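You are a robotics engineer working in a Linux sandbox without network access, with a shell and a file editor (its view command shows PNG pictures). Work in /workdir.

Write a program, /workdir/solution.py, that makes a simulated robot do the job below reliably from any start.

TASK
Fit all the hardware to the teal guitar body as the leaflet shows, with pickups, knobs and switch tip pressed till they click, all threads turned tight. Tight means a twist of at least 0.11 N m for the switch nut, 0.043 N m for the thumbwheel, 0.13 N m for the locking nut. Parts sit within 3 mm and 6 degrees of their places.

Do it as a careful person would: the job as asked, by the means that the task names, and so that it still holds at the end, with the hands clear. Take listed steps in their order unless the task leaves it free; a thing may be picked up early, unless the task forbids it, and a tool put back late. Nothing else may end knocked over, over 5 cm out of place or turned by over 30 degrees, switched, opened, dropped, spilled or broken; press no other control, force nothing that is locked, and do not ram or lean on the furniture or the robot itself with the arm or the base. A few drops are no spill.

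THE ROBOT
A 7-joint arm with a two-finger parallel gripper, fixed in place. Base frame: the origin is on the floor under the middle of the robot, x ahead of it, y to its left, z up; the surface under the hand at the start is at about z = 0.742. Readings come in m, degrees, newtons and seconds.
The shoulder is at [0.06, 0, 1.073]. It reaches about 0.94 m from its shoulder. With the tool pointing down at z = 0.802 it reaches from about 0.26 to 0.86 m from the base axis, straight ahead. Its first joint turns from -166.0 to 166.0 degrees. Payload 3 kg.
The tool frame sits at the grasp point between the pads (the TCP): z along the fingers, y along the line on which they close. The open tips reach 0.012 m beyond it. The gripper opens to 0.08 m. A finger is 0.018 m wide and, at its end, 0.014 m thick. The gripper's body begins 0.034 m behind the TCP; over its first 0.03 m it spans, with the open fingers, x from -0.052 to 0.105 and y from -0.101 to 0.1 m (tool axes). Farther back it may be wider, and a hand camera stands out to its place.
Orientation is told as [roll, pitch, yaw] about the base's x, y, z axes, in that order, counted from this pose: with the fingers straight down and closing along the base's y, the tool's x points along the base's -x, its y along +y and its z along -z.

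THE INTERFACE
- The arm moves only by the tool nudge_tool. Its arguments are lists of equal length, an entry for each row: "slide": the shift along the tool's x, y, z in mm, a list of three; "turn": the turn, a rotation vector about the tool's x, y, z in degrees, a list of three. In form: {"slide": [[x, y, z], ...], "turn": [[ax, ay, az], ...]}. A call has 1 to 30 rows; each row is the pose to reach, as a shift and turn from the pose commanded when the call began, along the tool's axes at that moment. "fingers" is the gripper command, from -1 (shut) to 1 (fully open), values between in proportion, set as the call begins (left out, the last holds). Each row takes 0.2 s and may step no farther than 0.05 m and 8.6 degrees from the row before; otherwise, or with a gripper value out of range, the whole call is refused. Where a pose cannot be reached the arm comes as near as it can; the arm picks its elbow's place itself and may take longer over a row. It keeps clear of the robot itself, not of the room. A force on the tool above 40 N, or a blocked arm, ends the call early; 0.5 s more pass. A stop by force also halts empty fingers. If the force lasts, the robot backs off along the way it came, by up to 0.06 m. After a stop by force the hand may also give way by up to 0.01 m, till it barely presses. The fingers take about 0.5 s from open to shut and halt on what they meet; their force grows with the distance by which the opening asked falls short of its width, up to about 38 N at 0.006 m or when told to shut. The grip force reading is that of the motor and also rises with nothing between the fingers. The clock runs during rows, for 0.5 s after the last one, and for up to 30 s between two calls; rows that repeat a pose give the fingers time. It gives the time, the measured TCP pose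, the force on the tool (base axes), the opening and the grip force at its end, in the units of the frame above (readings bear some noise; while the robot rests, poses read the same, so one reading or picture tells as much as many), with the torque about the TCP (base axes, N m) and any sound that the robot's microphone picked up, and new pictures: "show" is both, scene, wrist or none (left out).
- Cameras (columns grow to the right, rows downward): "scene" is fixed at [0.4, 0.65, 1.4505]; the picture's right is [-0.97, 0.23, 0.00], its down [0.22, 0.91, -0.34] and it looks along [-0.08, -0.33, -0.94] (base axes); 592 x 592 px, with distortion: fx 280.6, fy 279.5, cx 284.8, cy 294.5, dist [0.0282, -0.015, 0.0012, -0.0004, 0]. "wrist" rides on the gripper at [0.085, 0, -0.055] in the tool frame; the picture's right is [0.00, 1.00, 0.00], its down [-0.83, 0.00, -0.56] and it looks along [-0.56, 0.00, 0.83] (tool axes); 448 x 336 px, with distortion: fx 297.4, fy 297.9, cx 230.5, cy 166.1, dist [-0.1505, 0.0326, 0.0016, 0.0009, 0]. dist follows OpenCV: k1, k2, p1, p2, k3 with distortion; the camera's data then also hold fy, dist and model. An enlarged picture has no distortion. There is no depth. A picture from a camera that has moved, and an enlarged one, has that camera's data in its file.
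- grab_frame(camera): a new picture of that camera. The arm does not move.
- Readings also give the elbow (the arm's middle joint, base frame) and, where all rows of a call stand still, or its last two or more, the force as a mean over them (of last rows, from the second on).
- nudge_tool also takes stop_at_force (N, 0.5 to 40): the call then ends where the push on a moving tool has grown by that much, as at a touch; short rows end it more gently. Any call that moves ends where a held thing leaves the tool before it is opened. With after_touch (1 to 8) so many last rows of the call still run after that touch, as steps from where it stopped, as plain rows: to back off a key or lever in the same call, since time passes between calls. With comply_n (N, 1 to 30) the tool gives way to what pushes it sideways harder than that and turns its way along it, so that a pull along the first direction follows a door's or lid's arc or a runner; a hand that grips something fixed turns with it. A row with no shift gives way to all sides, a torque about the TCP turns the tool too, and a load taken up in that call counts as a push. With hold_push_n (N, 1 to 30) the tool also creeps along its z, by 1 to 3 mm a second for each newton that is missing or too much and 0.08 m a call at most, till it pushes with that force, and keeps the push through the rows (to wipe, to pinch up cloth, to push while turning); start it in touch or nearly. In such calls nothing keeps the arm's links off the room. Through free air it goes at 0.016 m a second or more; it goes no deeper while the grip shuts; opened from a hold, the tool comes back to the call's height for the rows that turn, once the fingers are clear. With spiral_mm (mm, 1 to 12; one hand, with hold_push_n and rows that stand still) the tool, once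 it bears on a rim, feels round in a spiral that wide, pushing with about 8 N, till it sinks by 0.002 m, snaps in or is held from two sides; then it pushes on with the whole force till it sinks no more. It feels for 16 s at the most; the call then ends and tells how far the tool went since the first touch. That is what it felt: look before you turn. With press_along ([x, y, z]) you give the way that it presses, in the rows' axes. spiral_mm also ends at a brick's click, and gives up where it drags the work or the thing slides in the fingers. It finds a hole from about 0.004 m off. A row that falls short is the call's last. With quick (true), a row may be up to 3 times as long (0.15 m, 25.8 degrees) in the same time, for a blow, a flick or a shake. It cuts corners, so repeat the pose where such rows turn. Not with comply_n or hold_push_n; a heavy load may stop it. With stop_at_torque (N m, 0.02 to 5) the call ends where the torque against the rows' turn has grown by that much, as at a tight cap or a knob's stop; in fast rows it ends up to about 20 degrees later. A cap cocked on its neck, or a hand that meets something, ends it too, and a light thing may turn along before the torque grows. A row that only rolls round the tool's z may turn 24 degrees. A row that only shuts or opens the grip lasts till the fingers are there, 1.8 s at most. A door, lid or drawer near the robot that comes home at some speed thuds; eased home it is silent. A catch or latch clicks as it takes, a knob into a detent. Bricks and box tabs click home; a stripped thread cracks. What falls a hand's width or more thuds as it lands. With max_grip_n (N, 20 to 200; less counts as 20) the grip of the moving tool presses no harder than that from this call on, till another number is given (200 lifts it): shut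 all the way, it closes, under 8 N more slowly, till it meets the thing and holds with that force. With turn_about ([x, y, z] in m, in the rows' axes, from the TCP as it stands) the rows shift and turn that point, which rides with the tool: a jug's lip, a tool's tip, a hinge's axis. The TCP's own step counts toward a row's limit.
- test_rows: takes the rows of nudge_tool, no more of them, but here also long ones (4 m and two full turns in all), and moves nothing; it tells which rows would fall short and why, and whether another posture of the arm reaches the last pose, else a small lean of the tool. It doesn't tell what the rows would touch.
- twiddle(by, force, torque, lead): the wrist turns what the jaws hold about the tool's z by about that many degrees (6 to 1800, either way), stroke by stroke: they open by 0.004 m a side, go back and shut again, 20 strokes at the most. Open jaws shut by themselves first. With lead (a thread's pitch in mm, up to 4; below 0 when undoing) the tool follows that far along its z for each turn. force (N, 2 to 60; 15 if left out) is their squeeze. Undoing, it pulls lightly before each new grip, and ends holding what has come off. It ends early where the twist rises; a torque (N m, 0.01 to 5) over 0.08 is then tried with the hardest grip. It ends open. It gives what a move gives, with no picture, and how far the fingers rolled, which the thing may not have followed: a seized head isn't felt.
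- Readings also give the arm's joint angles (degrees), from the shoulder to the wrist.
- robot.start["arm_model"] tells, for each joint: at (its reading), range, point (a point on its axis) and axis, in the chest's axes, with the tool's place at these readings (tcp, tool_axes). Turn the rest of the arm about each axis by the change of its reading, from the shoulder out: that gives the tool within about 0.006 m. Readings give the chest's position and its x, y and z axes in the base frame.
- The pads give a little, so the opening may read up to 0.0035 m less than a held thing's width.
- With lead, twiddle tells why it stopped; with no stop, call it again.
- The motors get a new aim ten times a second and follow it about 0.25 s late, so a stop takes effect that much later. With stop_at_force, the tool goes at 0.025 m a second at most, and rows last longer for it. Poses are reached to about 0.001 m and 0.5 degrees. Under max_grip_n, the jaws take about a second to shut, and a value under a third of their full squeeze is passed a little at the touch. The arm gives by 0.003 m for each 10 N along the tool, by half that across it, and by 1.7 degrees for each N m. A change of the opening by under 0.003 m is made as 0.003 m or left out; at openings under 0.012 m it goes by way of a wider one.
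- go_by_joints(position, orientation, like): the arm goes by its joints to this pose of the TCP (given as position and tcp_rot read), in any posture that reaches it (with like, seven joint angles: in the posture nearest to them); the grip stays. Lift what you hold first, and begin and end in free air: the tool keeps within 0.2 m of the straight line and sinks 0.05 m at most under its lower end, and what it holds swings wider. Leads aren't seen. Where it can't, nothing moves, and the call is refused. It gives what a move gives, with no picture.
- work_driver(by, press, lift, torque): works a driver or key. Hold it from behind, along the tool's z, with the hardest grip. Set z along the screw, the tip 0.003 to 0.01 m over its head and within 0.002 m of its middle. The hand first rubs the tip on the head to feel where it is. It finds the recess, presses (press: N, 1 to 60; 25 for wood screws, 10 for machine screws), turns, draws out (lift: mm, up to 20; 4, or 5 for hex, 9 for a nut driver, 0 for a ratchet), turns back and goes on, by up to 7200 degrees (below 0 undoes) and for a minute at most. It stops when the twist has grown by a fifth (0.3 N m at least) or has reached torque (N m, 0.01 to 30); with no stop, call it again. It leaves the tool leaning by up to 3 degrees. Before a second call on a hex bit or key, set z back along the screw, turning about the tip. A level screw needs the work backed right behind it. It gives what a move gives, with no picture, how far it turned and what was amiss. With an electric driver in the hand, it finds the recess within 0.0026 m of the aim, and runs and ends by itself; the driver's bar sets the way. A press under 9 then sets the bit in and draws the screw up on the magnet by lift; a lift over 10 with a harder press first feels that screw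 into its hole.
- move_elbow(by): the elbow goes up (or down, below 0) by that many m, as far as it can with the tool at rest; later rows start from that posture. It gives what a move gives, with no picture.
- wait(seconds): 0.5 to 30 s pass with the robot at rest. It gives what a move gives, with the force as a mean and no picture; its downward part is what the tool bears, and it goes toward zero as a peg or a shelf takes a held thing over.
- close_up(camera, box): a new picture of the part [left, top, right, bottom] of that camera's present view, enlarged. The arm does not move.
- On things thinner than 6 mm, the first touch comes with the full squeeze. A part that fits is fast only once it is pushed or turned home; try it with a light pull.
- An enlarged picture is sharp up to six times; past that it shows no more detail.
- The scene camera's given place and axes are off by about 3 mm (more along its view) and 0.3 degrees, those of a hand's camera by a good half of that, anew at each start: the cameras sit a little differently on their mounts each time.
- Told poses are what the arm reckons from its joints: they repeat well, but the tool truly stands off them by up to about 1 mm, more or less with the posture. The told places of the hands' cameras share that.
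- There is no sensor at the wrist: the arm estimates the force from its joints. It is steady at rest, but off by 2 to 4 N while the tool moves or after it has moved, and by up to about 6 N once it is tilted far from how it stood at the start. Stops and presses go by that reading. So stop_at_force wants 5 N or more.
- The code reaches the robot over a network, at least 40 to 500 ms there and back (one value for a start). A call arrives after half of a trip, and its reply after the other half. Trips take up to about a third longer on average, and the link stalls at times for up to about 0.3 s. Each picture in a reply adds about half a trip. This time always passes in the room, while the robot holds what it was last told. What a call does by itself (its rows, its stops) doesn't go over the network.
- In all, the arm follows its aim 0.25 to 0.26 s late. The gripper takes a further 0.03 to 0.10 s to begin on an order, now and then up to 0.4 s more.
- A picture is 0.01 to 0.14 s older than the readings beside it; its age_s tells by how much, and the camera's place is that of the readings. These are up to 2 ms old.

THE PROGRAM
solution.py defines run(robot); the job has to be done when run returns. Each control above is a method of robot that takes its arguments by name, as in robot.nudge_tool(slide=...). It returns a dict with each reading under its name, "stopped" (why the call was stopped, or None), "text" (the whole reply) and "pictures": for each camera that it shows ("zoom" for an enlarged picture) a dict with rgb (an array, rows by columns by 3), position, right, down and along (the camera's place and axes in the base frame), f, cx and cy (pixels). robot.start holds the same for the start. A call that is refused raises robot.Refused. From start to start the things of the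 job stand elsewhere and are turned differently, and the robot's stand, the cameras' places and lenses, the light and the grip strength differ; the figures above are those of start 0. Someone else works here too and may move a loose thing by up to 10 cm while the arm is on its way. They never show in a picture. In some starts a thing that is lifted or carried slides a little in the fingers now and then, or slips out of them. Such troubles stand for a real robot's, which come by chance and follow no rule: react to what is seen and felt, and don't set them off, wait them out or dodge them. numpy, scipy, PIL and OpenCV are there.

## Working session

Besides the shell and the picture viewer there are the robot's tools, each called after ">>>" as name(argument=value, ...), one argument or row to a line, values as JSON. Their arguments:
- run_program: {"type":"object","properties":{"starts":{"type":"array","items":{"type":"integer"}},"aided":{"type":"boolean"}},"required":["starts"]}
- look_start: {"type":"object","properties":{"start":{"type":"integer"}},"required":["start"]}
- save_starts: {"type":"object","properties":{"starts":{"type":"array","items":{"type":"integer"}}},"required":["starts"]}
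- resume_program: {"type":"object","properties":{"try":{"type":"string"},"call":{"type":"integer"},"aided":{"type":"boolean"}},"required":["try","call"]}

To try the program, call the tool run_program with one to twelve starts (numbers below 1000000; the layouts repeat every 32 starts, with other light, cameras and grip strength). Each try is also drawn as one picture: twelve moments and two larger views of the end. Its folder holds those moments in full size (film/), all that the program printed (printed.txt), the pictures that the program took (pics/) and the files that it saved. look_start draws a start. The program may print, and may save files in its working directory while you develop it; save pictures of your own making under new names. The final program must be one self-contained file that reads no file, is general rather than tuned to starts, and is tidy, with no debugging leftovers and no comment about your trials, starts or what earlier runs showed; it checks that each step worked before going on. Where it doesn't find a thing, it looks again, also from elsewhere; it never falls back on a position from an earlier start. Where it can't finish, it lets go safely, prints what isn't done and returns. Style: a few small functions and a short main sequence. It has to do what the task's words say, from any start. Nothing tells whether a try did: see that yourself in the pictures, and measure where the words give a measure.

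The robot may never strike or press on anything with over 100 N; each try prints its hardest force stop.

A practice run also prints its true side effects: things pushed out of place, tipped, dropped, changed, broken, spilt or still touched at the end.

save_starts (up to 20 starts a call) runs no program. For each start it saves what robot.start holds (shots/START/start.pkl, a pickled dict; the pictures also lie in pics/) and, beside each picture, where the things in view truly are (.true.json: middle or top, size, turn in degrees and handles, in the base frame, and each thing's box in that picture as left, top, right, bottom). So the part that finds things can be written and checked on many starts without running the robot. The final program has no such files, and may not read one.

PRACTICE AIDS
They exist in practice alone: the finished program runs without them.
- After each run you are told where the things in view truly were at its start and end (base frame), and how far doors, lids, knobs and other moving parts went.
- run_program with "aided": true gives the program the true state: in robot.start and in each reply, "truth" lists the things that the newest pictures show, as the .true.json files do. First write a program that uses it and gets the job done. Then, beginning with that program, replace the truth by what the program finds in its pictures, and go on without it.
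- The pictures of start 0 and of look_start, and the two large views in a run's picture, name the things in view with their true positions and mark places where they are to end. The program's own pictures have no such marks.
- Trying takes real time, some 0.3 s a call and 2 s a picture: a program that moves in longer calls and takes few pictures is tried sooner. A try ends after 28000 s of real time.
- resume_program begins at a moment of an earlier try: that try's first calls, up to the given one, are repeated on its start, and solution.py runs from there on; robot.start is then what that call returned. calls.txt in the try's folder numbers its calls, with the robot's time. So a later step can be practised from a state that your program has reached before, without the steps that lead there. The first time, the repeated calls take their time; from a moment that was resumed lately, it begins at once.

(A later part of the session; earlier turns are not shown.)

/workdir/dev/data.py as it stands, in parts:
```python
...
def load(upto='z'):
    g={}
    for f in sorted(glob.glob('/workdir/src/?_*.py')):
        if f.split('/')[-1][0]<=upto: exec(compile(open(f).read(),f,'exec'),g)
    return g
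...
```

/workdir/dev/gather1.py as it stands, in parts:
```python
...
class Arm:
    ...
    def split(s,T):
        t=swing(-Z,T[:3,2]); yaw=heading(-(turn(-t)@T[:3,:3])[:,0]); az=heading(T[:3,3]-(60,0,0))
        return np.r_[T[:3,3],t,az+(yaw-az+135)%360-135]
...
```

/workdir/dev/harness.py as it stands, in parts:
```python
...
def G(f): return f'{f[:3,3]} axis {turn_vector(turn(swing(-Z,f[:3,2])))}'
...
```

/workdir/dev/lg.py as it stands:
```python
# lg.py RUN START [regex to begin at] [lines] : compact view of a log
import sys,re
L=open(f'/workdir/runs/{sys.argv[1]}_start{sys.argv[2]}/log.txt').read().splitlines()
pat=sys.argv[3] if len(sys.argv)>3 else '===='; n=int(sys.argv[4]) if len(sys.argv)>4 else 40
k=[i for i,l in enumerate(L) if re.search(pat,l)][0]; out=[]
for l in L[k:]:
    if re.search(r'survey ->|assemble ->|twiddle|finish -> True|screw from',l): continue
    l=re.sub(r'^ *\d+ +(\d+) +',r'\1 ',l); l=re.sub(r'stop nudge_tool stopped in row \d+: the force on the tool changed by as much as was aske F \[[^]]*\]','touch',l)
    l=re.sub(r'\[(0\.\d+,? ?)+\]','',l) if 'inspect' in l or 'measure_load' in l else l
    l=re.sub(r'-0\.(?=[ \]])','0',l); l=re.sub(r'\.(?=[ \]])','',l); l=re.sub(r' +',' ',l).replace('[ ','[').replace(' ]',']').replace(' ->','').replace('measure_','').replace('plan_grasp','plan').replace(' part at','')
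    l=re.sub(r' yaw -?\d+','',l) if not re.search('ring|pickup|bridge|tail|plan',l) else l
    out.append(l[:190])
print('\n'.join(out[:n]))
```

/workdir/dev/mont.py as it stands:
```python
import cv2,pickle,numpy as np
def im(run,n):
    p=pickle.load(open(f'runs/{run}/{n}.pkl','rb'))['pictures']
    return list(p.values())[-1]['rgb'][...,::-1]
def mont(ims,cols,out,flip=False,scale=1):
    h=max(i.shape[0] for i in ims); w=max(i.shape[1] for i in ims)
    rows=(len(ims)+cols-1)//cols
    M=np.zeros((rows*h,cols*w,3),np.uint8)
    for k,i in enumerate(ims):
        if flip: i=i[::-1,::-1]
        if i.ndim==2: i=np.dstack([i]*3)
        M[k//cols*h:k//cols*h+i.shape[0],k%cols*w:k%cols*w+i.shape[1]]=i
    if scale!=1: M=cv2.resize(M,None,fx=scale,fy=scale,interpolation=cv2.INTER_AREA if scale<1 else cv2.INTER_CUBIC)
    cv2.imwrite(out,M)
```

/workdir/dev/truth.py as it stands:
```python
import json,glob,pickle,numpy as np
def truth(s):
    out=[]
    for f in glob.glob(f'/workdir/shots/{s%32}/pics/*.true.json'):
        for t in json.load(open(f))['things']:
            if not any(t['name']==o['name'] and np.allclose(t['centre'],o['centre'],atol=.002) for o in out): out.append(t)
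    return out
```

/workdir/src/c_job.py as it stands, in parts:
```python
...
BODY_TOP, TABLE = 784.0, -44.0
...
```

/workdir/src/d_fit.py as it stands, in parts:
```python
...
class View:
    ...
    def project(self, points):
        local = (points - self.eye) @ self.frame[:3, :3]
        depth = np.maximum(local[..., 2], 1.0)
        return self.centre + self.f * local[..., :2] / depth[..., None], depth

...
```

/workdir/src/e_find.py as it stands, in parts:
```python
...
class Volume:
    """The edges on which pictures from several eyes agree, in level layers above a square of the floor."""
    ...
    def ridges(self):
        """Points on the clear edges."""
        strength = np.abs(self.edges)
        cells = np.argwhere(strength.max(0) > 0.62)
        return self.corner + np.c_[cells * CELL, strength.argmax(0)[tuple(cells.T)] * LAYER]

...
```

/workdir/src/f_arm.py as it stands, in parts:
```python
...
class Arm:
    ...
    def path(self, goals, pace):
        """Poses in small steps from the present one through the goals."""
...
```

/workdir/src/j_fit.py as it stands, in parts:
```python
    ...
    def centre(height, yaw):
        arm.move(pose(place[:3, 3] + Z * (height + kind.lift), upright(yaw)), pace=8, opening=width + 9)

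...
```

```bash
cd /workdir; python3 dev/lg.py 016 1 "==== bridge" 22; echo; python3 dev/lg.py 016 2 "==== spacer" 200 | grep -v "^[0-9]* \(load\|pick True\|lower True\|touch\|stop\)" | head -40
```

```text
658 assemble ==== bridge (66, 37, 0)
664 inspect bridge True score 0.36 [381 -108.3 -36.4] tilt 90 yaw 143 [bridge err [-0.4 -0.4 0.2] tilt 90 yaw -112]
664 plan lean 49 yaw 98 open 25 [-26.4 -10.2 9.2] axis [-95.1 -27.3 0] depths [0 2 27.9] reach -164
670 pick False w 25.0 empty
676 inspect bridge True score 0.34 [381.2 -108.2 -36.3] tilt 90 yaw 141 [bridge err [-0.3 -0.3 0.2] tilt 90 yaw -112]
676 plan lean 32 yaw 102 open 29 [-26.4 -12.7 9.2] axis [-95.8 -36.2 0] depths [0 9.2 30.7] reach -240
682 pick False w 29.0 empty
688 inspect bridge True score 0.33 [371.1 -109.6 -36.2] tilt 90 yaw -165 [bridge err [-0.5 -0.3 0.3] tilt 90 yaw 174]
688 plan lean 16 yaw 72 open 25 [26.4 -6.1 8] axis [-91.4 18.7 0] depths [0 0 34.1] reach -322
694 pick False w 25.0 empty
700 inspect bridge True score 0.42 [365.4 -108 -35.9] tilt 90 yaw -21 [bridge err [0.3 -0.8 0.6] tilt 90 yaw -114]
700 plan lean 16 yaw 84 open 25 [13.2 2.8 9.2] axis [-85 -17.4 0] depths [0.5 0.8 40.8] reach -327
703 touch at [369.8 -98.8 -20.7]
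704 pick False w 25.0 empty
710 inspect bridge True score 0.37 [365.5 -108.1 -36.2] tilt 89 yaw 163 [bridge err [0.3 -0.9 0.4] tilt 90 yaw -114]
710 plan lean 16 yaw 84 open 23 [26.4 4.7 8] axis [-85 -17.4 0] depths [0 0 34.2] reach -318
716 pick False w 22.8 empty
722 inspect bridge True score 0.41 [369.9 -108.3 -36] tilt 87 yaw 171 [bridge err [-0.2 -0.4 0.5] tilt 90 yaw 174]
722 plan lean 3 yaw 96 open 24 [0 -0.2 9.2] axis [-88 -18.7 0] depths [1.5 1.6 42] reach -304
725 touch at [369.5 -108.3 -21.2]
726 pick False w 23.5 empty
732 inspect bridge True score 0.45 [369.8 -108.4 -35.9] tilt 88 yaw 168 [bridge err [-0.4 -0.5 0.6] tilt 90 yaw 174]

185 assemble ==== spacer (115, 41, 0)
189 seat (115, 41, 0) off [-0.3 -1.3 0.7].0 [0.34]
193 inspect spacer True score 0.61 [292.8 7.1 -30] tilt 0 [spacer err [-0.3 0.2 -0.7] tilt 0]
193 plan lean 0 yaw 76 open 22 [0 0 9] axis [0 0 0] depths [0 0 0] reach -183
209 inspect spacer True score 0.46 [114.8 39.6 5.7] tilt 0 [spacer err [-0.8 -0.4 -1] tilt 0]
209 assemble ==== spacer (115, -41, 0)
213 seat (115, -41, 0) off [-0.7 -1.3 0.7].0 [0.31]
218 inspect spacer True score 0.58 [347 43.1 -30.1] tilt 1 [spacer err [-0.6 0.2 -0.8] tilt 0]
218 plan TROUBLE it lies where the hand cannot take it
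218 pick TROUBLE it lies where the hand cannot take it
218 assemble TROUBLE it lies where the hand cannot take it
218 assemble ==== tailpiece (115, 41, 0)
222 inspect tailpiece True score 0.48 [322.2 194.6 -34.9] tilt 2 yaw 87 [tailpiece err [-0.6 -0.3 0.5] tilt 0 yaw -93]
222 plan lean 2 yaw 177 open 25 [0 0 7] axis [0 0 0] depths [0 0 0] reach -10
228 travel MISSED [114.5 -1.8 57.8] at [322 193.4 69.2] joints [41.7, 66.4, -39.3, 57.0, 40.0, 66.5, -125.5]
228 lower False w 0.0 empty place [114.5 -1.3 0.7]
228 survey [322 193]
252 inspect tailpiece True score 0.59 [321.5 199.5 -27.7] tilt 9 yaw 85 [tailpiece err [-0.5 -1.8 7.6] tilt 171 yaw 85]
252 plan lean 9 yaw 175 open 25 [0 0 7] axis [0 0 0] depths [0 0 0] reach -29
268 inspect tailpiece True score 0.46 [114.7 -1.9 16.6] tilt 5 yaw -0 [tailpiece err [-0.2 -1.6 6] tilt 177 yaw 0]
268 assemble ==== locking nut (115, 41, 0)
268 survey [320 -55]
288 survey [320 165]
314 inspect locking nut True score 0.44 [375.1 126.1 -33.7] tilt 90 [locking nut err [0.7 -0.3 0.6] tilt 90]
314 plan TROUBLE it lies where the hand cannot take it
314 pick TROUBLE it lies where the hand cannot take it
314 assemble TROUBLE it lies where the hand cannot take it
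314 assemble ==== locking nut (115, -41, 0)
320 inspect locking nut True score 0.45 [374.8 126.3 -33.4] tilt 90 [locking nut err [0.4 -0.1 1] tilt 90]
320 plan TROUBLE it lies where the hand cannot take it
320 pick TROUBLE it lies where the hand cannot take it
320 assemble TROUBLE it lies where the hand cannot take it
320 assemble ==== bridge (66, 37, 0)
324 inspect bridge True score 0.60 [353.1 26.4 -27.3] tilt 11 yaw 81 [bridge err [-0.8 -0.2 -1] tilt 11 yaw -99]
324 plan lean 47 yaw 150 open 25 [-26.4 13.3 9.2] axis [0 -56 0] depths [11.1 11.7 18.4] reach -83
330 pick False w 25.0 empty
334 inspect bridge True score 0.59 [353.3 26.2 -27.3] tilt 11 yaw 81 [bridge err [-0.6 -0.5 -1] tilt 11 yaw -99]
334 plan lean 47 yaw -30 open 25 [26.4 -13.3 9.2] axis [0 56 0] depths [11.1 11.4 18.4] reach -83
338 pick False w 25.0 empty
343 inspect bridge True score 0.59 [353 26.2 -27.2] tilt 11 yaw 81 [bridge err [-0.9 -0.4 -0.9] tilt 11 yaw -99]
```

```bash
cd /workdir; grep -h -A3 "^ *228 \| 228 " runs/016_start2/log.txt | head -3 | cut -c1-200; sed -n 226,229p runs/016_start2/calls.txt | cut -c1-200; grep -m3 MISSED runs/016_start4/log.txt | cut -c1-200; python3 dev/lg.py 016 4 "==== " 200 | grep -v MISSED | head -32
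```

```text
   538  228   stop nudge_tool stopped in row 3: the held thing left the tool; the commanded pose is  F [ 0.4 -2.1 -2.9] at [322.  193.4  69.2]
   538  228   travel -> MISSED [114.5  -1.8  57.8] at [322.  193.4  69.2] joints [41.7, 66.4, -39.3, 57.0, 40.0, 66.5, -125.5]
   538  228   lower -> False w 0.0 empty place [114.5  -1.3   0.7]
226 534.9 s nudge_tool
227 536.3 s nudge_tool
228 537.5 s nudge_tool
229 542.7 s nudge_tool
   221  136   travel -> MISSED [-73.1   0.   92.9] at [-53.   -0.1  93. ] joints [163.8, -87.2, -90.7, 122.3, -85.7, 83.5, -29.1]
   223  138   travel -> MISSED [-74.7  -1.6  92.9] at [-52.7   0.1  93.1] joints [163.9, -86.3, -91.0, 122.5, -85.6, 83.0, -20.2]
   225  140   travel -> MISSED [-266.   172.6   60.7] at [-54.5   2.4 130.4] joints [163.7, -73.9, -91.3, 122.4, -75.2, 75.8, -22.9]
87 assemble ==== bridge pickup (15.3, 0, 0)
91 seat (15.3, 0, 0) off [-0.3 -0.2 0.1].1 [0.9]
95 inspect bridge pickup True score 0.69 [-395.5 68.3 -31.3] tilt 0 yaw 14 [bridge pickup err [0.3 0.1 -0.8] tilt 0 yaw 14]
95 plan lean 24 yaw 101 open 50 [-25.5 2.2 15.5] axis [17.5 -16.3 0] depths [0 0 21.6] reach -15
99 pick False w 50.1 empty
103 inspect bridge pickup True score 0.69 [-395.4 68.3 -31.3] tilt 0 yaw 14 [bridge pickup err [0.4 0.1 -0.8] tilt 0 yaw 14]
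103 plan lean 26 yaw 102 open 47 [0 0 18.2] axis [-8.5 24.1 0] depths [0 1.1 19.1] reach -70
108 pick True w 35.8 [-394.7 68.2 3.7] tilt 8
108 set_down 
110 load [-0.7 0.5 18.5] axis [-5.3 24.4 0] was [-0.6 0 18] w 35.0 [bridge pickup err [1.1 0.5 -0.6] tilt 6 yaw 6]
112 touch at [73.3 -108.1 31.3]
118 inspect bridge pickup True score 0.74 [71.4 -99.2 12.8] tilt 0 yaw 6 [bridge pickup err [0.5 0.9 -0.6] tilt 0 yaw 6]
118 plan lean 0 yaw 96 open 42 [0 0 17] axis [0 0 0] depths [0 0 0] reach -368
123 pick True w 34.4 [71.7 -99.6 47.8] tilt 0
125 load [0.3 -0.1 16.6] axis [0.1 -0.3 0] was [0.2 0 16.7] w 34.4 [bridge pickup err [0.3 -0.6 -1.3] tilt 0 yaw 0]
128 stop nudge_tool stopped in row 12: the force on the tool changed by as much as was ask F [-0.1 -0.2 2.6] at [15.2 0.5 15]
128 lower True w 34.4 [15.2 0.1 -1.6] tilt 0 place [15 -0.2 0.1]
129 heard snap
129 touch at [15.5 0.3 13.7]
129 press True tool [15.5 0.3 13.7] w 34.4 [15.6 -0.1 -2.9] tilt 0
135 inspect bridge pickup True score 0.61 [15.6 -0.1 -2.6] tilt 0 yaw -0 [bridge pickup err [0.6 0.3 0] tilt 0 yaw 0]
135 assemble ==== neck pickup (-74.7, 0, 0)
136 short time_s: 221.1 | position: [0.3221, 0.4803, 0.8765] | tcp_rot: [-0.1, -5.0, 135.0] | ft_force: [1.3, -0.6, 1.7] | wrist_torque: [0.09, 0.37, 0.07] | grip_width: 0.0795 | gripper_for
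138 short time_s: 222.9 | position: [0.3225, 0.4802, 0.8766] | tcp_rot: [0.3, -4.6, 126.3] | ft_force: [0.3, 0.8, 0.8] | wrist_torque: [-0.05, 0.13, 0.1] | grip_width: 0.0795 | gripper_force
139 seat (-74.7, 0, 0) off [-0.3 -0.1 0.1].0 [0.9]
140 short time_s: 224.9 | position: [0.3228, 0.4831, 0.9139] | tcp_rot: [-0.1, -4.9, 127.3] | ft_force: [-0.3, 1.2, -0.3] | wrist_torque: [-0.34, 0.05, 0.11] | grip_width: 0.0795 | gripper_f
142 short time_s: 226.4 | position: [0.3229, 0.4831, 0.9138] | tcp_rot: [-0.2, -5.0, 127.3] | ft_force: [-0.4, 1.3, -0.3] | wrist_torque: [-0.36, 0.05, 0.11] | grip_width: 0.0795 | gripper_f
144 short time_s: 227.9 | position: [0.3229, 0.483, 0.9138] | tcp_rot: [-0.2, -5.0, 127.3] | ft_force: [-0.3, 1.2, -0.2] | wrist_torque: [-0.35, 0.05, 0.11] | grip_width: 0.0795 | gripper_fo
145 inspect neck pickup False score 0.00 [-294.8 178.9 -27.3] tilt 18 yaw 115 [neck pickup err [0.6 0.4 -0.7] tilt 19 yaw -65]
145 survey [-295 179]
146 short time_s: 229.6 | position: [0.3229, 0.4831, 0.9138] | tcp_rot: [-0.2, -5.0, 127.9] | ft_force: [1.2, 0.9, 0.4] | wrist_torque: [-0.32, 0.27, 0.09] | grip_width: 0.0795 | gripper_for
151 short time_s: 232.4 | position: [0.3249, 0.4838, 0.9147] | tcp_rot: [-0.2, -5.0, 127.9] | ft_force: [-0.5, 0.1, 0.9] | wrist_torque: [-0.16, 0.08, -0.1] | grip_width: 0.0795 | gripper_fo
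```

```bash
cd /workdir; python3 dev/lg.py 016 6 "==== " 200 | grep -v "^[0-9]* \(load\)" | head -44; echo; python3 dev/lg.py 016 13 "==== " 200 | grep "stop\|MISS\|press\|heard\|ring" | cut -c1-170
```

```text
87 assemble ==== bridge pickup (15.3, 0, 0)
91 seat (15.3, 0, 0) off [0 -0.3 -0.1].0 [0.91]
95 inspect bridge pickup True score 0.69 [-353.1 171 -25.6] tilt 8 yaw 9 [bridge pickup err [-0.2 0 -0.7] tilt 8 yaw -171]
95 plan lean 8 yaw 99 open 42 [0 0 17] axis [0 16 0] depths [0 0 10.2] reach -27
100 pick True w 34.5 [-353.6 171.1 8.1] tilt 8
100 set_down 
104 touch at [71.4 -105.1 33.3]
110 inspect bridge pickup True score 0.74 [71.8 -99.4 12.8] tilt 0 yaw -2 [bridge pickup err [0.4 0.6 -0.3] tilt 0 yaw 178]
110 plan lean 0 yaw 88 open 42 [0 0 17] axis [0 0 0] depths [0 0 0] reach -387
115 stop nudge_tool stopped in row 3: the held thing left the tool; the commanded pose is F [2.2 0.2 1.1] at [72.5 -99.1 65.2]
115 pick False w 0.0 empty
115 survey [73 -99]
121 inspect bridge pickup True score 0.32 [122.6 139.5 -27.6] tilt 92 yaw -69 [no truth]
121 plan lean 48 yaw 209 open 54 [-25.5 -10.3 18.2] axis [-110.7 -35.2 0] depths [13.6 13.6 26.2] reach -210
123 touch at [119.3 122.3 17.2]
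124 pick False w 54.0 empty
128 inspect bridge pickup False score 0.14 [122.6 139.5 -27.6] tilt 92 yaw -69 [no truth]
134 inspect bridge pickup False score 0.20 [-191.3 -23.6 -27.7] tilt 96 yaw 180 [no truth]
134 survey [0 -55]
134 survey [0 60]
134 survey [-540 -55]
154 survey [540 -55]
155 travel MISSED [510.9 29.3 255.5] at [510.7 31.8 259] joints [-46.7, 24.5, 11.5, 92.0, -21.9, 56.6, -173.1]
174 survey [540 165]
194 assemble TROUBLE it was not found
194 assemble ==== neck pickup (-74.7, 0, 0)
198 seat (-74.7, 0, 0) off [-0.1 -0.2 -0.3].2 [0.86]
202 inspect neck pickup True score 0.54 [-293.1 163.7 -23.8] tilt 13 yaw 8 [neck pickup err [-0.1 -0.2 0.1] tilt 13 yaw 8]
202 plan lean 3 yaw 98 open 37 [0 0 17] axis [0 16 0] depths [0 0 2.2] reach -46
207 pick True w 29.3 [-293.3 163.1 10.7] tilt 14
207 set_down 
210 stop nudge_tool stopped in row 4: the force on the tool passed its limit at 40 N (the F [1.6 -1.1 -0.1] at [71.6 -102.7 54.7]
211 touch at [71.7 -103.2 54.7]
217 inspect neck pickup True score 0.35 [77.4 -66.2 6.4] tilt 95 yaw 175 [no truth]
217 topple 
218 stop nudge_tool stopped in row 3: the force on the tool passed its limit at 40 N (the F [3 -0.3 1.2] at [55 -69.4 64.3]
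218 travel MISSED [51.8 -65 56] at [55 -69.4 64.3] joints [10.0, 7.6, -8.9, 149.2, 4.6, 23.3, -90.8]
219 touch at [54.5 -69.5 64.3]
226 inspect neck pickup False score 0.19 [77.4 -66.2 6.4] tilt 95 yaw 175 [no truth]
232 inspect neck pickup True score 0.25 [346.1 115.8 -28.4] tilt 94 yaw -176 [no truth]
232 plan lean 4 yaw 180 open 75 [10.2 0 17] axis [0 -90 0] depths [0 0 4] reach -102
238 pick False w 75.3 empty
244 inspect neck pickup True score 0.26 [371.4 90.4 -26.6] tilt 85 yaw -3 [no truth]
244 plan lean 14 yaw 90 open 37 [0 0 17] axis [-99 0 0] depths [0 0 27] reach -136

105 stop nudge_tool stopped in row 11: the force on the tool changed by as much as was ask F [-3.1 -0.5 0.3] at [15.5 0.9 15.9]
106 heard snap
106 press True tool [15.3 0.3 14.7] w 34.6 [15.5 0.1 -2.6] tilt 0
146 stop nudge_tool stopped in row 11: the force on the tool changed by as much as was ask F [-1.6 -1.1 0.3] at [-74.8 -0.7 15.9]
147 heard snap
147 press True tool [-74.6 -0.9 14.8] w 29.3 [-74.6 -0.4 -1.8] tilt 0
153 assemble ==== large ring (15.3, 0, 0)
157 inspect large ring True score 0.86 [-290.5 -11.3 -25.7] tilt 0 yaw 90 [large ring err tilt 0 yaw 90]
167 inspect large ring True score 0.86 [-290.5 -11.4 -25.8] tilt 0 yaw 90 [large ring err [0.5 0 0.4] tilt 0 yaw 90]
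173 travel MISSED [72.2 -102.6 44.2] at [72.4 -101.5 58.9] joints [-105.0, -8.2, 161.9, 158.2, 33.8, -0.2, -205.1]
174 load [-2.2 0 9.8] axis [0.9 -15.5 0] was [-0.2 0 11.1] w 48.3 [large ring err [0.8 -8.4 0.1] tilt 1 yaw -177]
182 inspect large ring True score 0.80 [71.7 -93 3] tilt 0 yaw 4 [large ring err [0.1 -0.1 0.2] tilt 0 yaw -176]
189 load [0.4 0 9.7] axis [0.1 0 0] was [0.1 0 10] w 47.9 [large ring err [0.3 -1 0] tilt 0 yaw 180]
192 stop nudge_tool stopped in row 8: the force on the tool passed its limit at 40 N (the F [-2.2 0.8 1.9] at [15.1 0.7 13.1]
198 inspect large ring True score 0.68 [15.6 0.1 3.4] tilt 0 yaw -0 [large ring err [0.5 -0.4 0.6] tilt 0 yaw 180]
198 assemble ==== small ring (-74.7, 0, 0)
202 inspect small ring True score 0.86 [-290.4 -79.6 -25.7] tilt 0 yaw 90 [small ring err [0.7 -0.3 0.5] tilt 0 yaw 90]
209 load [12.7 -0.1 9.4] axis [0 0.1 0] was [12.7 0 9.7] w 42.9 [small ring err tilt 0 yaw 91]
217 inspect small ring True score 0.80 [71.8 -100.1 2.9] tilt 0 yaw 90 [small ring err [0.1 -0.2 0.1] tilt 0 yaw 90]
224 load [-0.5 0 10] axis [-0.1 -0.5 0] was [-0.1 0 10.6] w 42.9 [small ring err [0 -0.4 -0.3] tilt 1 yaw 180]
233 inspect small ring True score 0.58 [-74.3 -0.1 3.2] tilt 0 yaw -0 [small ring err tilt 0 yaw 180]
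```

```bash
cd /workdir; python3 dev/lg.py 016 13 "==== large" 8 | cut -c1-160; echo;  python3 dev/lg.py 016 14 "==== " 200 | grep "plan\|pick \|40 N\|TROU" | cut -c1-150| head -16; echo; python3 dev/lg.py 016 30 "==== neck" 200 | grep -v "^[0-9]* \(load\|seat\|set_down\)" | cut -c1-150| head -30
```

```text
153 assemble ==== large ring (15.3, 0, 0)
157 inspect large ring True score 0.86 [-290.5 -11.3 -25.7] tilt 0 yaw 90 [large ring err tilt 0 yaw 90]
157 plan lean 40 yaw 180 open 56 [-30.3 0 10] axis [0 -40 0] depths [0 0 2.3] reach -61
163 pick False w 55.9 empty
167 inspect large ring True score 0.86 [-290.5 -11.4 -25.8] tilt 0 yaw 90 [large ring err [0.5 0 0.4] tilt 0 yaw 90]
167 plan lean 16 yaw 168 open 62 [0 0 11.2] axis [0 -16 0] depths [0 2.2 17.3] reach -99
172 pick True w 48.3 [-291 -11 10] tilt 0
172 set_down 

95 plan lean 27 yaw 30 open 50 [0 0 17] axis [27 0 0] depths [0 0 0] reach -7
101 pick False w 50.0 empty
106 plan lean 47 yaw 244 open 74 [-12.7 -7.9 18.2] axis [-22.3 -41.3 0] depths [0 0 10.8] reach -8
112 pick False w 73.7 empty
117 plan TROUBLE it lies where the hand cannot take it
117 pick TROUBLE it lies where the hand cannot take it
117 assemble TROUBLE it lies where the hand cannot take it
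125 plan lean 0 yaw 190 open 37 [0 0 17] axis [0 0 0] depths [0 0 0] reach -46
130 pick True w 29.4 [-377.7 48.9 12.4] tilt 1
161 plan lean 8 yaw 172 open 61 [30.3 -6.7 11.2] axis [0 8 0] depths [0 0 27] reach -129
167 pick False w 61.0 empty
171 plan lean 15 yaw 169 open 61 [30.3 -6.8 10] axis [0 16 0] depths [0 0 26.2] reach -132
177 pick False w 61.8 empty
181 plan lean 4 yaw 157 open 61 [0 0 10] axis [0 0 0] depths [0 0 17.1] reach -96
186 pick True w 48.6 [-320.3 13.6 5.6] tilt 4
201 plan lean 22 yaw 210 open 60 [25.2 9.5 11.2] axis [0 24 0] depths [0 2.4 7.9] reach -208

141 assemble ==== neck pickup (-74.7, 0, 0)
149 inspect neck pickup True score 0.56 [-391.7 116.7 -27.4] tilt 7 yaw 96 [neck pickup err [0.6 0.3 -0.7] tilt 7 yaw -84]
149 plan lean 9 yaw 186 open 37 [0 0 17] axis [0 16 0] depths [0 0 0] reach -8
154 pick True w 29.3 [-391.7 116.7 7.3] tilt 8
158 touch at [73.4 -104.5 29.9]
161 short time_s: 209.7 | position: [0.2677, 0.3181, 0.8795] | tcp_rot: [0.2, -7.9, 48.4] | ft_force: [-1.0, -0.7, -1.0] | wrist_torque: [0.04, -0.04,
161 travel MISSED [72 -101.5 106] at [72.8 -102.6 95.7] joints [163.8, 39.7, -93.2, 158.4, 70.9, 39.2, -39.0]
164 inspect neck pickup True score 0.55 [72.7 -99.7 12.9] tilt 0 yaw 12 [neck pickup err [1 -0.1 -0.4] tilt 0 yaw -168]
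164 plan lean 0 yaw 102 open 37 [0 0 17] axis [0 0 0] depths [0 0 0] reach -412
169 pick True w 29.3 [72.2 -99.7 47.4] tilt 0
174 stop nudge_tool stopped in row 11: the force on the tool changed by as much as was ask F [-1.4 -1.4 1.3] at [-75.6 -0.2 15.4]
174 lower True w 29.3 [-75.6 0.4 -1.3] tilt 0 place [-75 0.4 -0.3]
175 touch at [-75.3 -0.4 16]
176 stop nudge_tool stopped in row 10: the force on the tool changed by as much as was ask F [-0.9 -0.9 -0.5] at [-74.9 0.1 12.6]
176 press False tool [-74.9 0.1 12.6] w 29.3 [-74.9 0.7 -4.1] tilt 1
177 heard snap
177 push 
178 heard pop
180 stop nudge_tool stopped in row 11: the force on the tool changed by as much as was ask F [-3.4 0.8 -0.7] at [-75 0 18.4]
181 stop nudge_tool stopped in row 11: the force on the tool changed by as much as was ask F [-3.4 0.8 -0.2] at [-74.8 1.5 15]
181 press False tool [-74.8 1.5 15] w 29.6 empty
186 inspect neck pickup True score 0.51 [-75 -0.1 4.7] tilt 14 yaw -0 [neck pickup err [1.2 -0.1 -0.6] tilt 14 yaw -180]
186 push 
189 touch at [-74.5 -0.3 32.8]
190 touch at [-74.7 -0.4 32.8]
190 press False tool [-74.7 -0.4 32.8] w 0.0 empty
195 inspect neck pickup True score 0.50 [-75 -0.2 4.6] tilt 14 yaw 180 [neck pickup err [1.3 -0.2 -0.7] tilt 14 yaw -180]
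195 push 
198 touch at [-75.1 -0.3 32.6]
199 touch at [-75 -0.7 32.5]
```

```bash
cd /workdir; python3 dev/lg.py 016 33 "==== washer" 200 | grep -v "^[0-9]* \(set_down\)" | cut -c1-150| head -66; grep -h twiddle runs/016_start33/calls.txt | head -3
```

```text
87 assemble ==== washer (-128.8, -88, 0)
91 seat (-128.8, -88, 0) off [0.1 -0.2 -1.2].0 [0.41]
95 inspect washer True score 0.54 [-356.1 -62.3 -28.1] tilt 0 [washer err [-0.2 -0.2 0.6] tilt 0]
95 plan lean 0 yaw 57 open 40 [0 0 9] axis [0 0 0] depths [0 0 0] reach -209
100 pick True w 31.0 [-355.7 -63.7 6.7] tilt 0
102 load [-0.3 0 9.3] axis [1.8 -0.9 0] was [0 0 9.2] w 31.0 [washer err [-0.3 0.4 -0.3] tilt 2]
105 stop nudge_tool stopped in row 14: the force on the tool changed by as much as was ask F [-0.4 -0.5 0.5] at [-128.8 -88.4 13.1]
105 lower True w 31.0 [-129.1 -88.3 3.8] tilt 0 place [-128.7 -88.2 -1.2]
111 inspect washer True score 0.41 [-129 -88.5 1] tilt 0 [washer err [-0.8 0 0.8] tilt 0]
111 assemble ==== switch nut (-128.8, -88, 0)
115 inspect switch nut True score 0.57 [-304.1 -63.2 -25.8] tilt 0 [switch nut err [-0.5 0.2 1] tilt 0]
115 plan lean 0 yaw 86 open 26 [0 0 9.5] axis [0 0 0] depths [0 0 0] reach -243
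120 pick True w 18.2 [-304.2 -63.7 8.7] tilt 0
122 load [-0.1 -0.1 9.4] axis [-0.7 -0.3 0] was [-0.3 0 9.3] w 18.2 [switch nut err [0 -0.1 0.7] tilt 1]
125 stop nudge_tool stopped in row 11: the force on the tool changed by as much as was ask F [0 0.6 -0.2] at [-128.8 -88.2 20.4]
125 lower True w 18.2 [-128.7 -88.2 10.9] tilt 0 place [-128.7 -88.2 -1.2]
151 screw True
156 inspect switch nut True score 0.49 [-128.3 -88.9 5] tilt 1 [switch nut err [-0.1 -0.3 0.7] tilt 0]
156 assemble ==== switch tip (-128.8, -88, 0)
160 inspect switch tip True score 0.48 [-392.4 76.4 -35.5] tilt 180 [switch tip err [-0.9 -0.1 1.2] tilt 180]
160 plan lean 12 yaw 184 open 17 [0 0 9] axis [0 168 0] depths [0 0 8.4] reach -56
161 travel MISSED [-401.4 75.7 7.6] at [-402.7 77 13.4] joints [92.1, 53.7, -7.9, 76.8, -2.7, 56.0, -50.1]
161 pick False w 17.2 empty
162 travel MISSED [-397.9 73.2 45.1] at [-397.9 72.3 39] joints [81.0, 46.3, 3.2, 86.5, 2.5, 47.9, -83.0]
167 inspect switch tip True score 0.37 [-392.4 76.4 -35.5] tilt 180 [switch tip err [-0.9 -0.1 1.2] tilt 180]
167 plan lean 12 yaw 162 open 17 [3 0 10.2] axis [0 -168 0] depths [0 0 9.3] reach -111
172 pick True w 9.6 [-391.8 76.1 -0.2] tilt 180
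173 short time_s: 301.3 | position: [0.3317, 0.2453, 0.8321] | tcp_rot: [0.2, 48.0, -138.0] | ft_force: [0.3, 0.3, 1.7] | wrist_torque: [-0.2, 0.32, 0
174 load [2.9 0 10.1] axis [-6 -167.5 0] was [2.8 0 9.9] w 9.6 [switch tip err [0.8 0.3 -0.5] tilt 120]
175 short time_s: 302.4 | position: [0.3318, 0.2454, 0.8306] | tcp_rot: [0.1, 48.0, -138.1] | ft_force: [0.9, 0.4, -0.2] | wrist_torque: [-0.16, 0.31,
176 short time_s: 303.7 | position: [0.3316, 0.2473, 0.829] | tcp_rot: [-0.4, 47.8, -137.9] | ft_force: [0.6, 0.1, -0.8] | wrist_torque: [-0.07, 0.2, 
184 inspect switch tip False score 0.01 [69.7 -98.7 39.7] tilt 120 [no truth]
184 survey [320 -55]
204 survey [320 165]
224 survey [-320 165]
244 survey [-320 -55]
264 survey [0 -55]
264 survey [0 60]
264 survey [-540 -55]
284 survey [540 -55]
285 travel MISSED [510.9 29.3 255.5] at [510.7 28 251.1] joints [-53.8, 66.4, 91.9, 94.9, -82.2, 89.3, -150.6]
304 survey [540 165]
324 assemble TROUBLE it was not found
324 assemble ==== volume knob (11.1, 87.7, 0)
328 seat (11.1, 87.7, 0) off [0.5 -0.2 -0.8].0 [0.65]
332 inspect volume knob True score 0.44 [357 -29.1 -29.2] tilt 0 [volume knob err tilt 0]
332 plan lean 8 yaw 178 open 32 [3 0 9] axis [0 -8 0] depths [0 0 36.3] reach -262
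338 pick True w 23.8 [357 -29.2 5.5] tilt 0
340 load [2.9 0 8.8] axis [-0.1 -8 0] was [2.7 0 8.7] w 23.8 [volume knob err [-0.3 -0.5 0.4] tilt 1]
343 touch at [11.7 92 27.6]
345 load [3 0 8.9] axis [-0.1 -7.3 0] was [2.9 0 8.8] w 23.8 [volume knob err [-0.4 -0.1 0.8] tilt 0]
348 touch at [11.8 91.7 23.8]
349 touch at [11.8 91.8 19.6]
349 lower True w 23.8 [11.9 87.7 11.2] tilt 0 place [11.6 87.5 -0.8]
350 heard snap
350 touch at [11.3 91.6 18.1]
350 press True tool [11.3 91.6 18.1] w 23.8 [11.4 87.5 9.7] tilt 0
356 inspect volume knob True score 0.50 [11.7 87.5 10.2] tilt 0 [volume knob err tilt 0]
356 assemble ==== volume knob (108.9, 112.7, 0)
360 seat (108.9, 112.7, 0) off [0.8 0.1 -0.9].0 [0.65]
366 inspect volume knob True score 0.38 [288.9 -61.1 -29.3] tilt 0 [volume knob err [-0.1 -0.1 0.4] tilt 0]
366 plan lean 0 yaw 89 open 32 [0 0 10] axis [0 0 0] depths [0 0 0] reach -309
371 pick True w 23.8 [289 -61.4 5.7] tilt 0
373 load [-0.2 0 9] axis [0.2 -0.2 0] was [-0.2 0 9.6] w 23.8 [volume knob err [-0.2 0.2 -0.2] tilt 0]
376 touch at [109.6 112.8 28.7]
378 load [-0.2 -0.1 9] axis [0.4 0.1 0] was [-0.2 0 9] w 23.8 [volume knob err tilt 1]
151 249.3 s twiddle
```

```bash
cd /workdir/dev; cat >> data.py <<'E'
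def shots(g,run,s):
    D=pickle.load(open(f'/workdir/runs/{run}_start{s}/shots.pkl','rb')); out=[]
    for p in D['shots']:
        v=g['View'](dict(rgb=cv2.imdecode(p['jpg'],1)[...,::-1].copy(),f=p['f'],cx=p['c'][0],cy=p['c'][1]),p['frame']); v.clear=cv2.imdecode(p['clear'],0); v.tag=p['tag']; v.n=p['n']; v.truth=p['truth']; out.append(v)
    return D['origin'],out
def surveys(V):
    S={}
    for v in V:
        t=[t for t in v.tag if t[0]=='survey']
        if t: S.setdefault(t[0][1:],[]).append(v)
    return [(k[0],np.array(k[1].strip('[]').split(),float),[vs[i:i+4] for i in range(0,len(vs),4)]) for k,vs in S.items()]
def ortho(g,views,centre,half,z,res=.5):
    ax=np.arange(-half,half,res); G=np.stack(np.meshgrid(centre[0]+ax,centre[1]-ax),-1); G=np.dstack([G,np.full(G.shape[:2],z)]); I=np.zeros(G.shape,np.uint8)
    for v in views:
        px=v.project(G)[0]; m=g['lookup'](v.clear,px)>0; I[m]=g['lookup'](v.rgb,px)[m][:,::-1]
    return I
E
cat > t16.py <<'E'
from data import *
g=load(); globals().update(g); ims=[]
for s,k in ((1,0),(2,1),(13,3),(13,2)):
    o,V=shots(g,'016',s); n,c,G=surveys(V)[k]; vol=Volume(G,c,160,TABLE); I=ortho(g,G[1],c,160,-32)
    for p in vol.ridges():
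        col=cv2.applyColorMap(np.uint8([[(p[2]-TABLE)*5.3]]),cv2.COLORMAP_JET)[0,0]; cv2.circle(I,(int((p[0]-c[0]+160)*2),int((c[1]+160-p[1])*2)),1,col.tolist(),-1)
    ims.append(I)
mont(ims,2,'/workdir/v/a.png')
E
python3 t16.py
```

```text
(no output)
```

View /workdir/v/a.png

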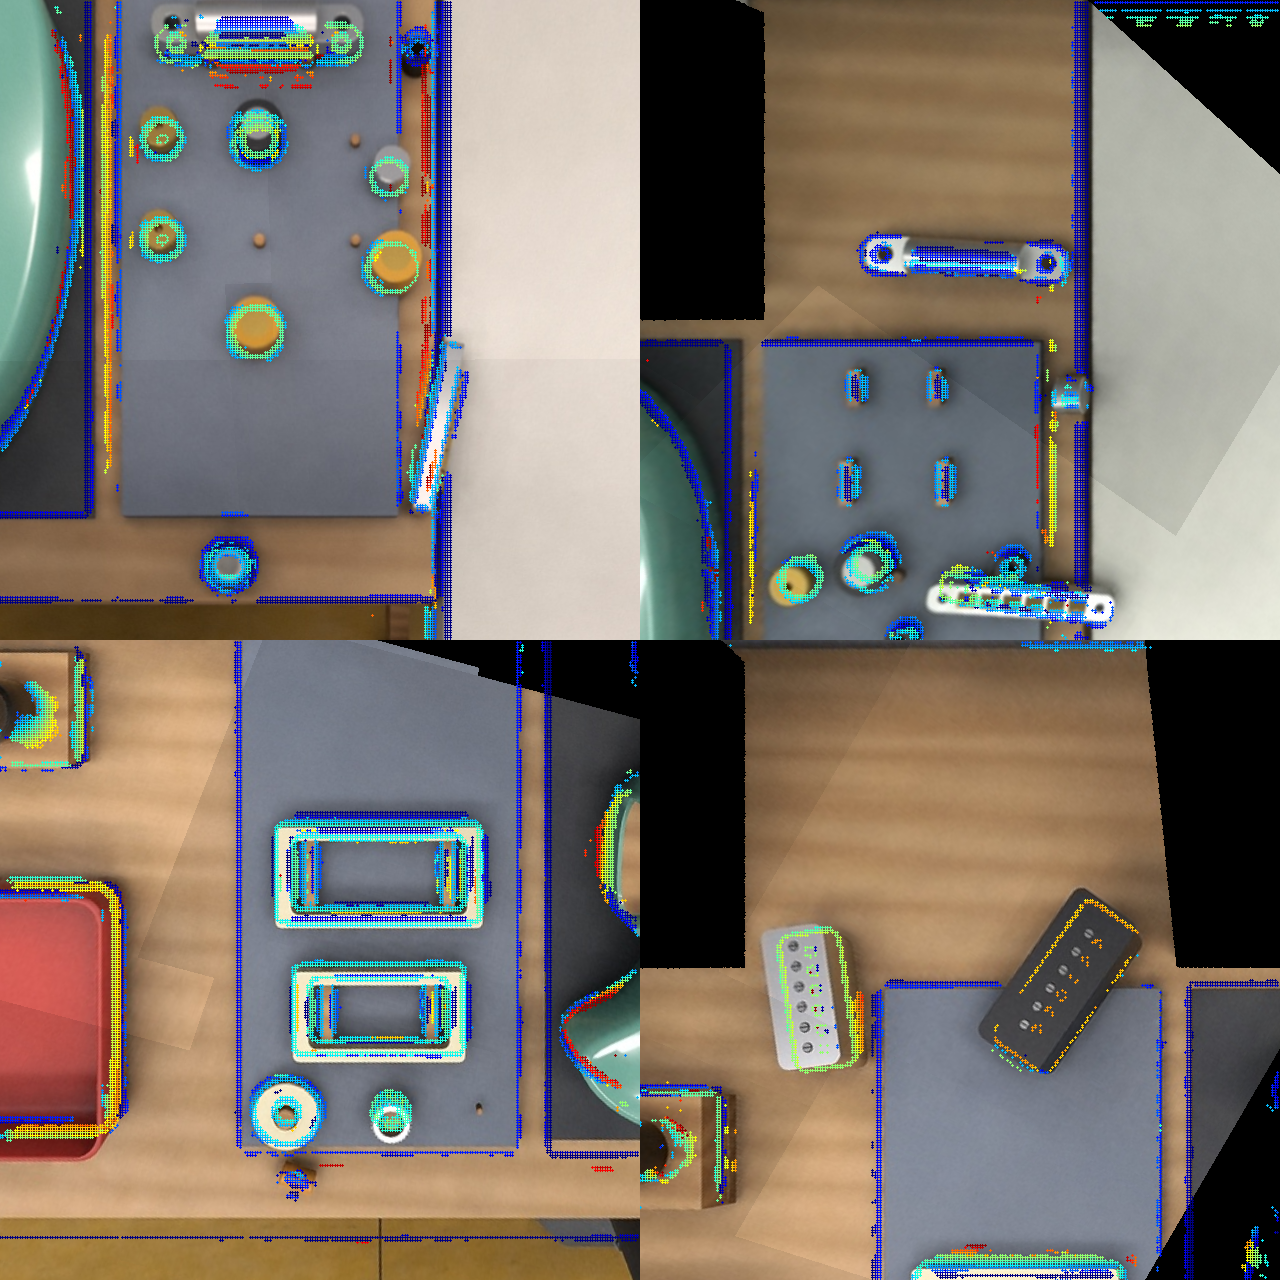

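```bash
cd /workdir; grep -c "held thing left" runs/016*/log.txt | grep -v ":0" | tr '\n' ' '; echo; python3 dev/lg.py 016 9 "==== switch tip" 200 | grep -v "^[0-9]* \(set_down\|short\|seat\|survey\|travel\)" | cut -c1-135| head -34; echo; python3 dev/lg.py 016 23 "==== switch tip" 300 | grep -v "^[0-9]* \(set_down\|short\|seat\|survey\|travel\|load\)" | cut -c1-135| head -36
```

```text
runs/016_start1/log.txt:1 runs/016_start2/log.txt:1 runs/016_start6/log.txt:1 
156 assemble ==== switch tip (-128.8, -88, 0)
162 inspect switch tip True score 0.43 [-374.3 -131 -38] tilt 90 [switch tip err tilt 90]
162 plan lean 28 yaw 136 open 17 [3 0 10.2] axis [0 -64 0] depths [1.5 3.9 4.3] reach -296
166 touch at [-373.7 -135.1 -24.2]
167 pick False w 17.0 empty
173 inspect switch tip True score 0.43 [-374.3 -131.2 -38.3] tilt 90 [switch tip err [0.8 0.7 -0.2] tilt 90]
173 plan lean 28 yaw 316 open 17 [-3 0 10.2] axis [0 64 0] depths [1.9 4.3 4.7] reach -295
176 touch at [-373.2 -135.4 -24.5]
177 pick False w 17.0 empty
183 inspect switch tip True score 0.42 [-374.3 -131.1 -38.3] tilt 90 [switch tip err [0.7 0.8 -0.2] tilt 90]
183 plan lean 28 yaw 136 open 17 [3 0 10.2] axis [0 -64 0] depths [1.9 4.3 4.7] reach -295
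186 touch at [-374.5 -135.1 -24.1]
187 pick False w 17.0 empty
193 inspect switch tip True score 0.42 [-374.3 -131.2 -38] tilt 90 [switch tip err tilt 90]
193 plan lean 28 yaw 316 open 17 [-3 0 10.2] axis [0 64 0] depths [1.5 3.9 4.3] reach -296
196 touch at [-373.9 -135 -24.3]
197 pick False w 17.6 empty
203 inspect switch tip True score 0.42 [-374.3 -131.1 -38.1] tilt 90 [switch tip err [0.7 0.8 0] tilt 90]
203 plan lean 12 yaw 134 open 17 [0 0 10.2] axis [0 -96 0] depths [1.8 2.6 3.3] reach -212
206 touch at [-377.1 -132.2 -26]
208 pick True w 9.0 [-374.2 -131.6 -3.6] tilt 90
210 load [0.2 0 11.5] axis [-0.1 -94.6 0] was [-0.1 0 12.5] w 9.0 [switch tip err [0.5 -0.8 -0.2] tilt 47]
220 inspect switch tip False score 0.04 [71.2 -99.7 35.3] tilt 47 [no truth]
360 assemble TROUBLE it was not found
360 assemble ==== volume knob (11.1, 87.7, 0)
368 inspect volume knob True score 0.33 [316.3 -107.3 -27.8] tilt 0 [volume knob err [1.2 -0.5 0.3] tilt 0]
368 plan lean 0 yaw 95 open 32 [0 0 10] axis [0 0 0] depths [0 0 15.9] reach -330
373 pick True w 23.4 [316.5 -108.3 6.4] tilt 0
375 load [0.4 -0.1 9.7] axis [0.3 0.1 0] was [0.4 0 9.8] w 23.4 [volume knob err [1.2 -0.7 0.7] tilt 0]
378 touch at [11.3 86.3 22.4]
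378 lower True w 23.4 [11.3 85.8 12.7] tilt 0 place [11.7 86.2 0.1]
379 heard snap
379 touch at [11.6 86.3 21.3]
379 press True tool [11.6 86.3 21.3] w 23.4 [11.6 85.8 11.6] tilt 0

156 assemble ==== switch tip (-128.8, -88, 0)
162 inspect switch tip True score 0.47 [-231.4 -173.2 -37.9] tilt 90 [switch tip err [0.8 -0.6 -0.4] tilt 90]
162 plan lean 28 yaw 201 open 17 [-3 0 10.2] axis [0 64 0] depths [1.4 11.3 11.7] reach -324
165 touch at [-233.6 -176 -24.3]
166 pick False w 17.9 empty
172 inspect switch tip True score 0.47 [-231.5 -173.2 -38] tilt 90 [switch tip err [0.8 -0.6 -0.4] tilt 90]
172 plan lean 50 yaw 203 open 17 [-3 0 10.2] axis [0 40 0] depths [1.5 13.9 13.9] reach -246
177 pick True w 9.1 [-230.6 -172.7 -3.8] tilt 90
181 touch at [72 -108.6 17]
187 inspect switch tip True score 0.35 [72.7 -99.9 10] tilt 0 [switch tip err [0.2 -0.2 -0.5] tilt 0]
187 plan lean 0 yaw 89 open 17 [0 0 11] axis [0 0 0] depths [0 0 0] reach -368
192 pick True w 9.1 [73 -99.9 44.6] tilt 0
197 touch at [-129.2 -88.2 45.9]
202 touch at [-128.9 -88.4 44.2]
207 touch at [-129.5 -87 45.1]
212 touch at [-128.7 -89.2 43.9]
217 touch at [-128.1 -86.6 45.2]
222 touch at [-129.4 -88.5 46.1]
227 touch at [-127.6 -89.1 45.4]
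232 touch at [-130 -87.5 44.7]
233 lower False w 9.5 [-128.8 -86.1 42.4] tilt 0 place [-128.8 -87.6 0.3]
237 touch at [72.4 -100.6 20.9]
245 inspect switch tip True score 0.46 [72.2 -100.7 9.8] tilt 0 [switch tip err [0.4 -0.4 -0.7] tilt 0]
245 plan lean 0 yaw 91 open 17 [0 0 11] axis [0 0 0] depths [0 0 0] reach -370
250 pick True w 9.1 [71.8 -100.3 44.7] tilt 0
255 touch at [-128.5 -88.7 45.3]
260 touch at [-128.5 -88.9 43.8]
265 touch at [-129.2 -88.7 45.2]
270 touch at [-128.8 -90.2 43.2]
275 touch at [-128.3 -88.8 44.6]
277 lower False w 9.1 [-127.6 -86 42.4] tilt 4 place [-128.8 -87.6 0.3]
281 touch at [71.2 -101 20.3]
287 inspect switch tip True score 0.42 [71.4 -99.4 9.8] tilt 0 [switch tip err [0.3 -1.2 -0.6] tilt 0]
287 plan lean 0 yaw 87 open 17 [0 0 11] axis [0 0 0] depths [0 0 0] reach -368
292 pick True w 9.1 [70.8 -100 44.7] tilt 0
297 touch at [-128.9 -87.4 45.8]
```

```bash
cd /workdir; ls runs/016_start23 | grep "^o" | head -34 | tr '\n' ' '; python3 - <<'E'
import glob,cv2,sys
sys.path.insert(0,'dev'); from data import *
g=load(); o,V=shots(g,'016',23)
sel=[v for v in V if v.n in (89,91,154,156,185,187,194,199,204)][:9]
mont([cv2.putText(v.rgb[::-1,::-1,::-1].copy(),str(v.n),(4,20),0,.7,(0,0,255),2) for v in sel],3,'v/a.png')
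E
python3 dev/lg.py 016 23 "==== switch tip" 300 | grep load | sed -n 2,6p | cut -c1-140
```

```text
o001_seat.jpg o002_seat.jpg o003_in_washer.jpg o004_in_washer.jpg o005_hand_washer.jpg o006_in_washer.jpg o007_in_washer.jpg o008_in_switchnut.jpg o009_in_switchnut.jpg o010_hand_switchnut.jpg o011_in_switchnut.jpg o012_in_switchnut.jpg o013_in_switchtip.jpg o014_in_switchtip.jpg o015_in_switchtip.jpg o016_in_switchtip.jpg o017_in_switchtip.jpg o018_in_switchtip.jpg o019_hand_switchtip.jpg o020_in_switchtip.jpg o021_in_switchtip.jpg o022_hand_switchtip.jpg o023_hand_switchtip.jpg o024_hand_switchtip.jpg o025_hand_switchtip.jpg o026_hand_switchtip.jpg o027_hand_switchtip.jpg o028_hand_switchtip.jpg o029_hand_switchtip.jpg o030_hand_switchtip.jpg o031_in_switchtip.jpg o032_in_switchtip.jpg o033_in_switchtip.jpg o034_hand_switchtip.jpg 194 load [-0.4 0 11.6] axis [-0.3 -0.3 0] was [0.1 0 11.6] w 9.1 [switch tip err [0 -0.7 -0.5] tilt 1]
199 load [-0.4 0 11.6] axis [-0.2 0.1 0] was [-0.4 0 11.6] w 9.1 [switch tip err [0.3 -0.4 -0.7] tilt 1]
204 load [-0.2 0 11.5] axis [-0.6 2.1 0] was [-0.4 0 11.6] w 9.5 [switch tip err [0.2 0 -0.1] tilt 2]
209 load [-0.2 0 11.5] axis [-0.5 2.2 0] was [-0.2 0 11.5] w 9.5 [switch tip err [0.1 0.2 -0.7] tilt 0]
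214 load [-0.1 0 11.4] axis [-0.5 2.2 0] was [-0.2 0 11.5] w 9.5 [switch tip err [0.9 -0.2 0.2] tilt 0]
```

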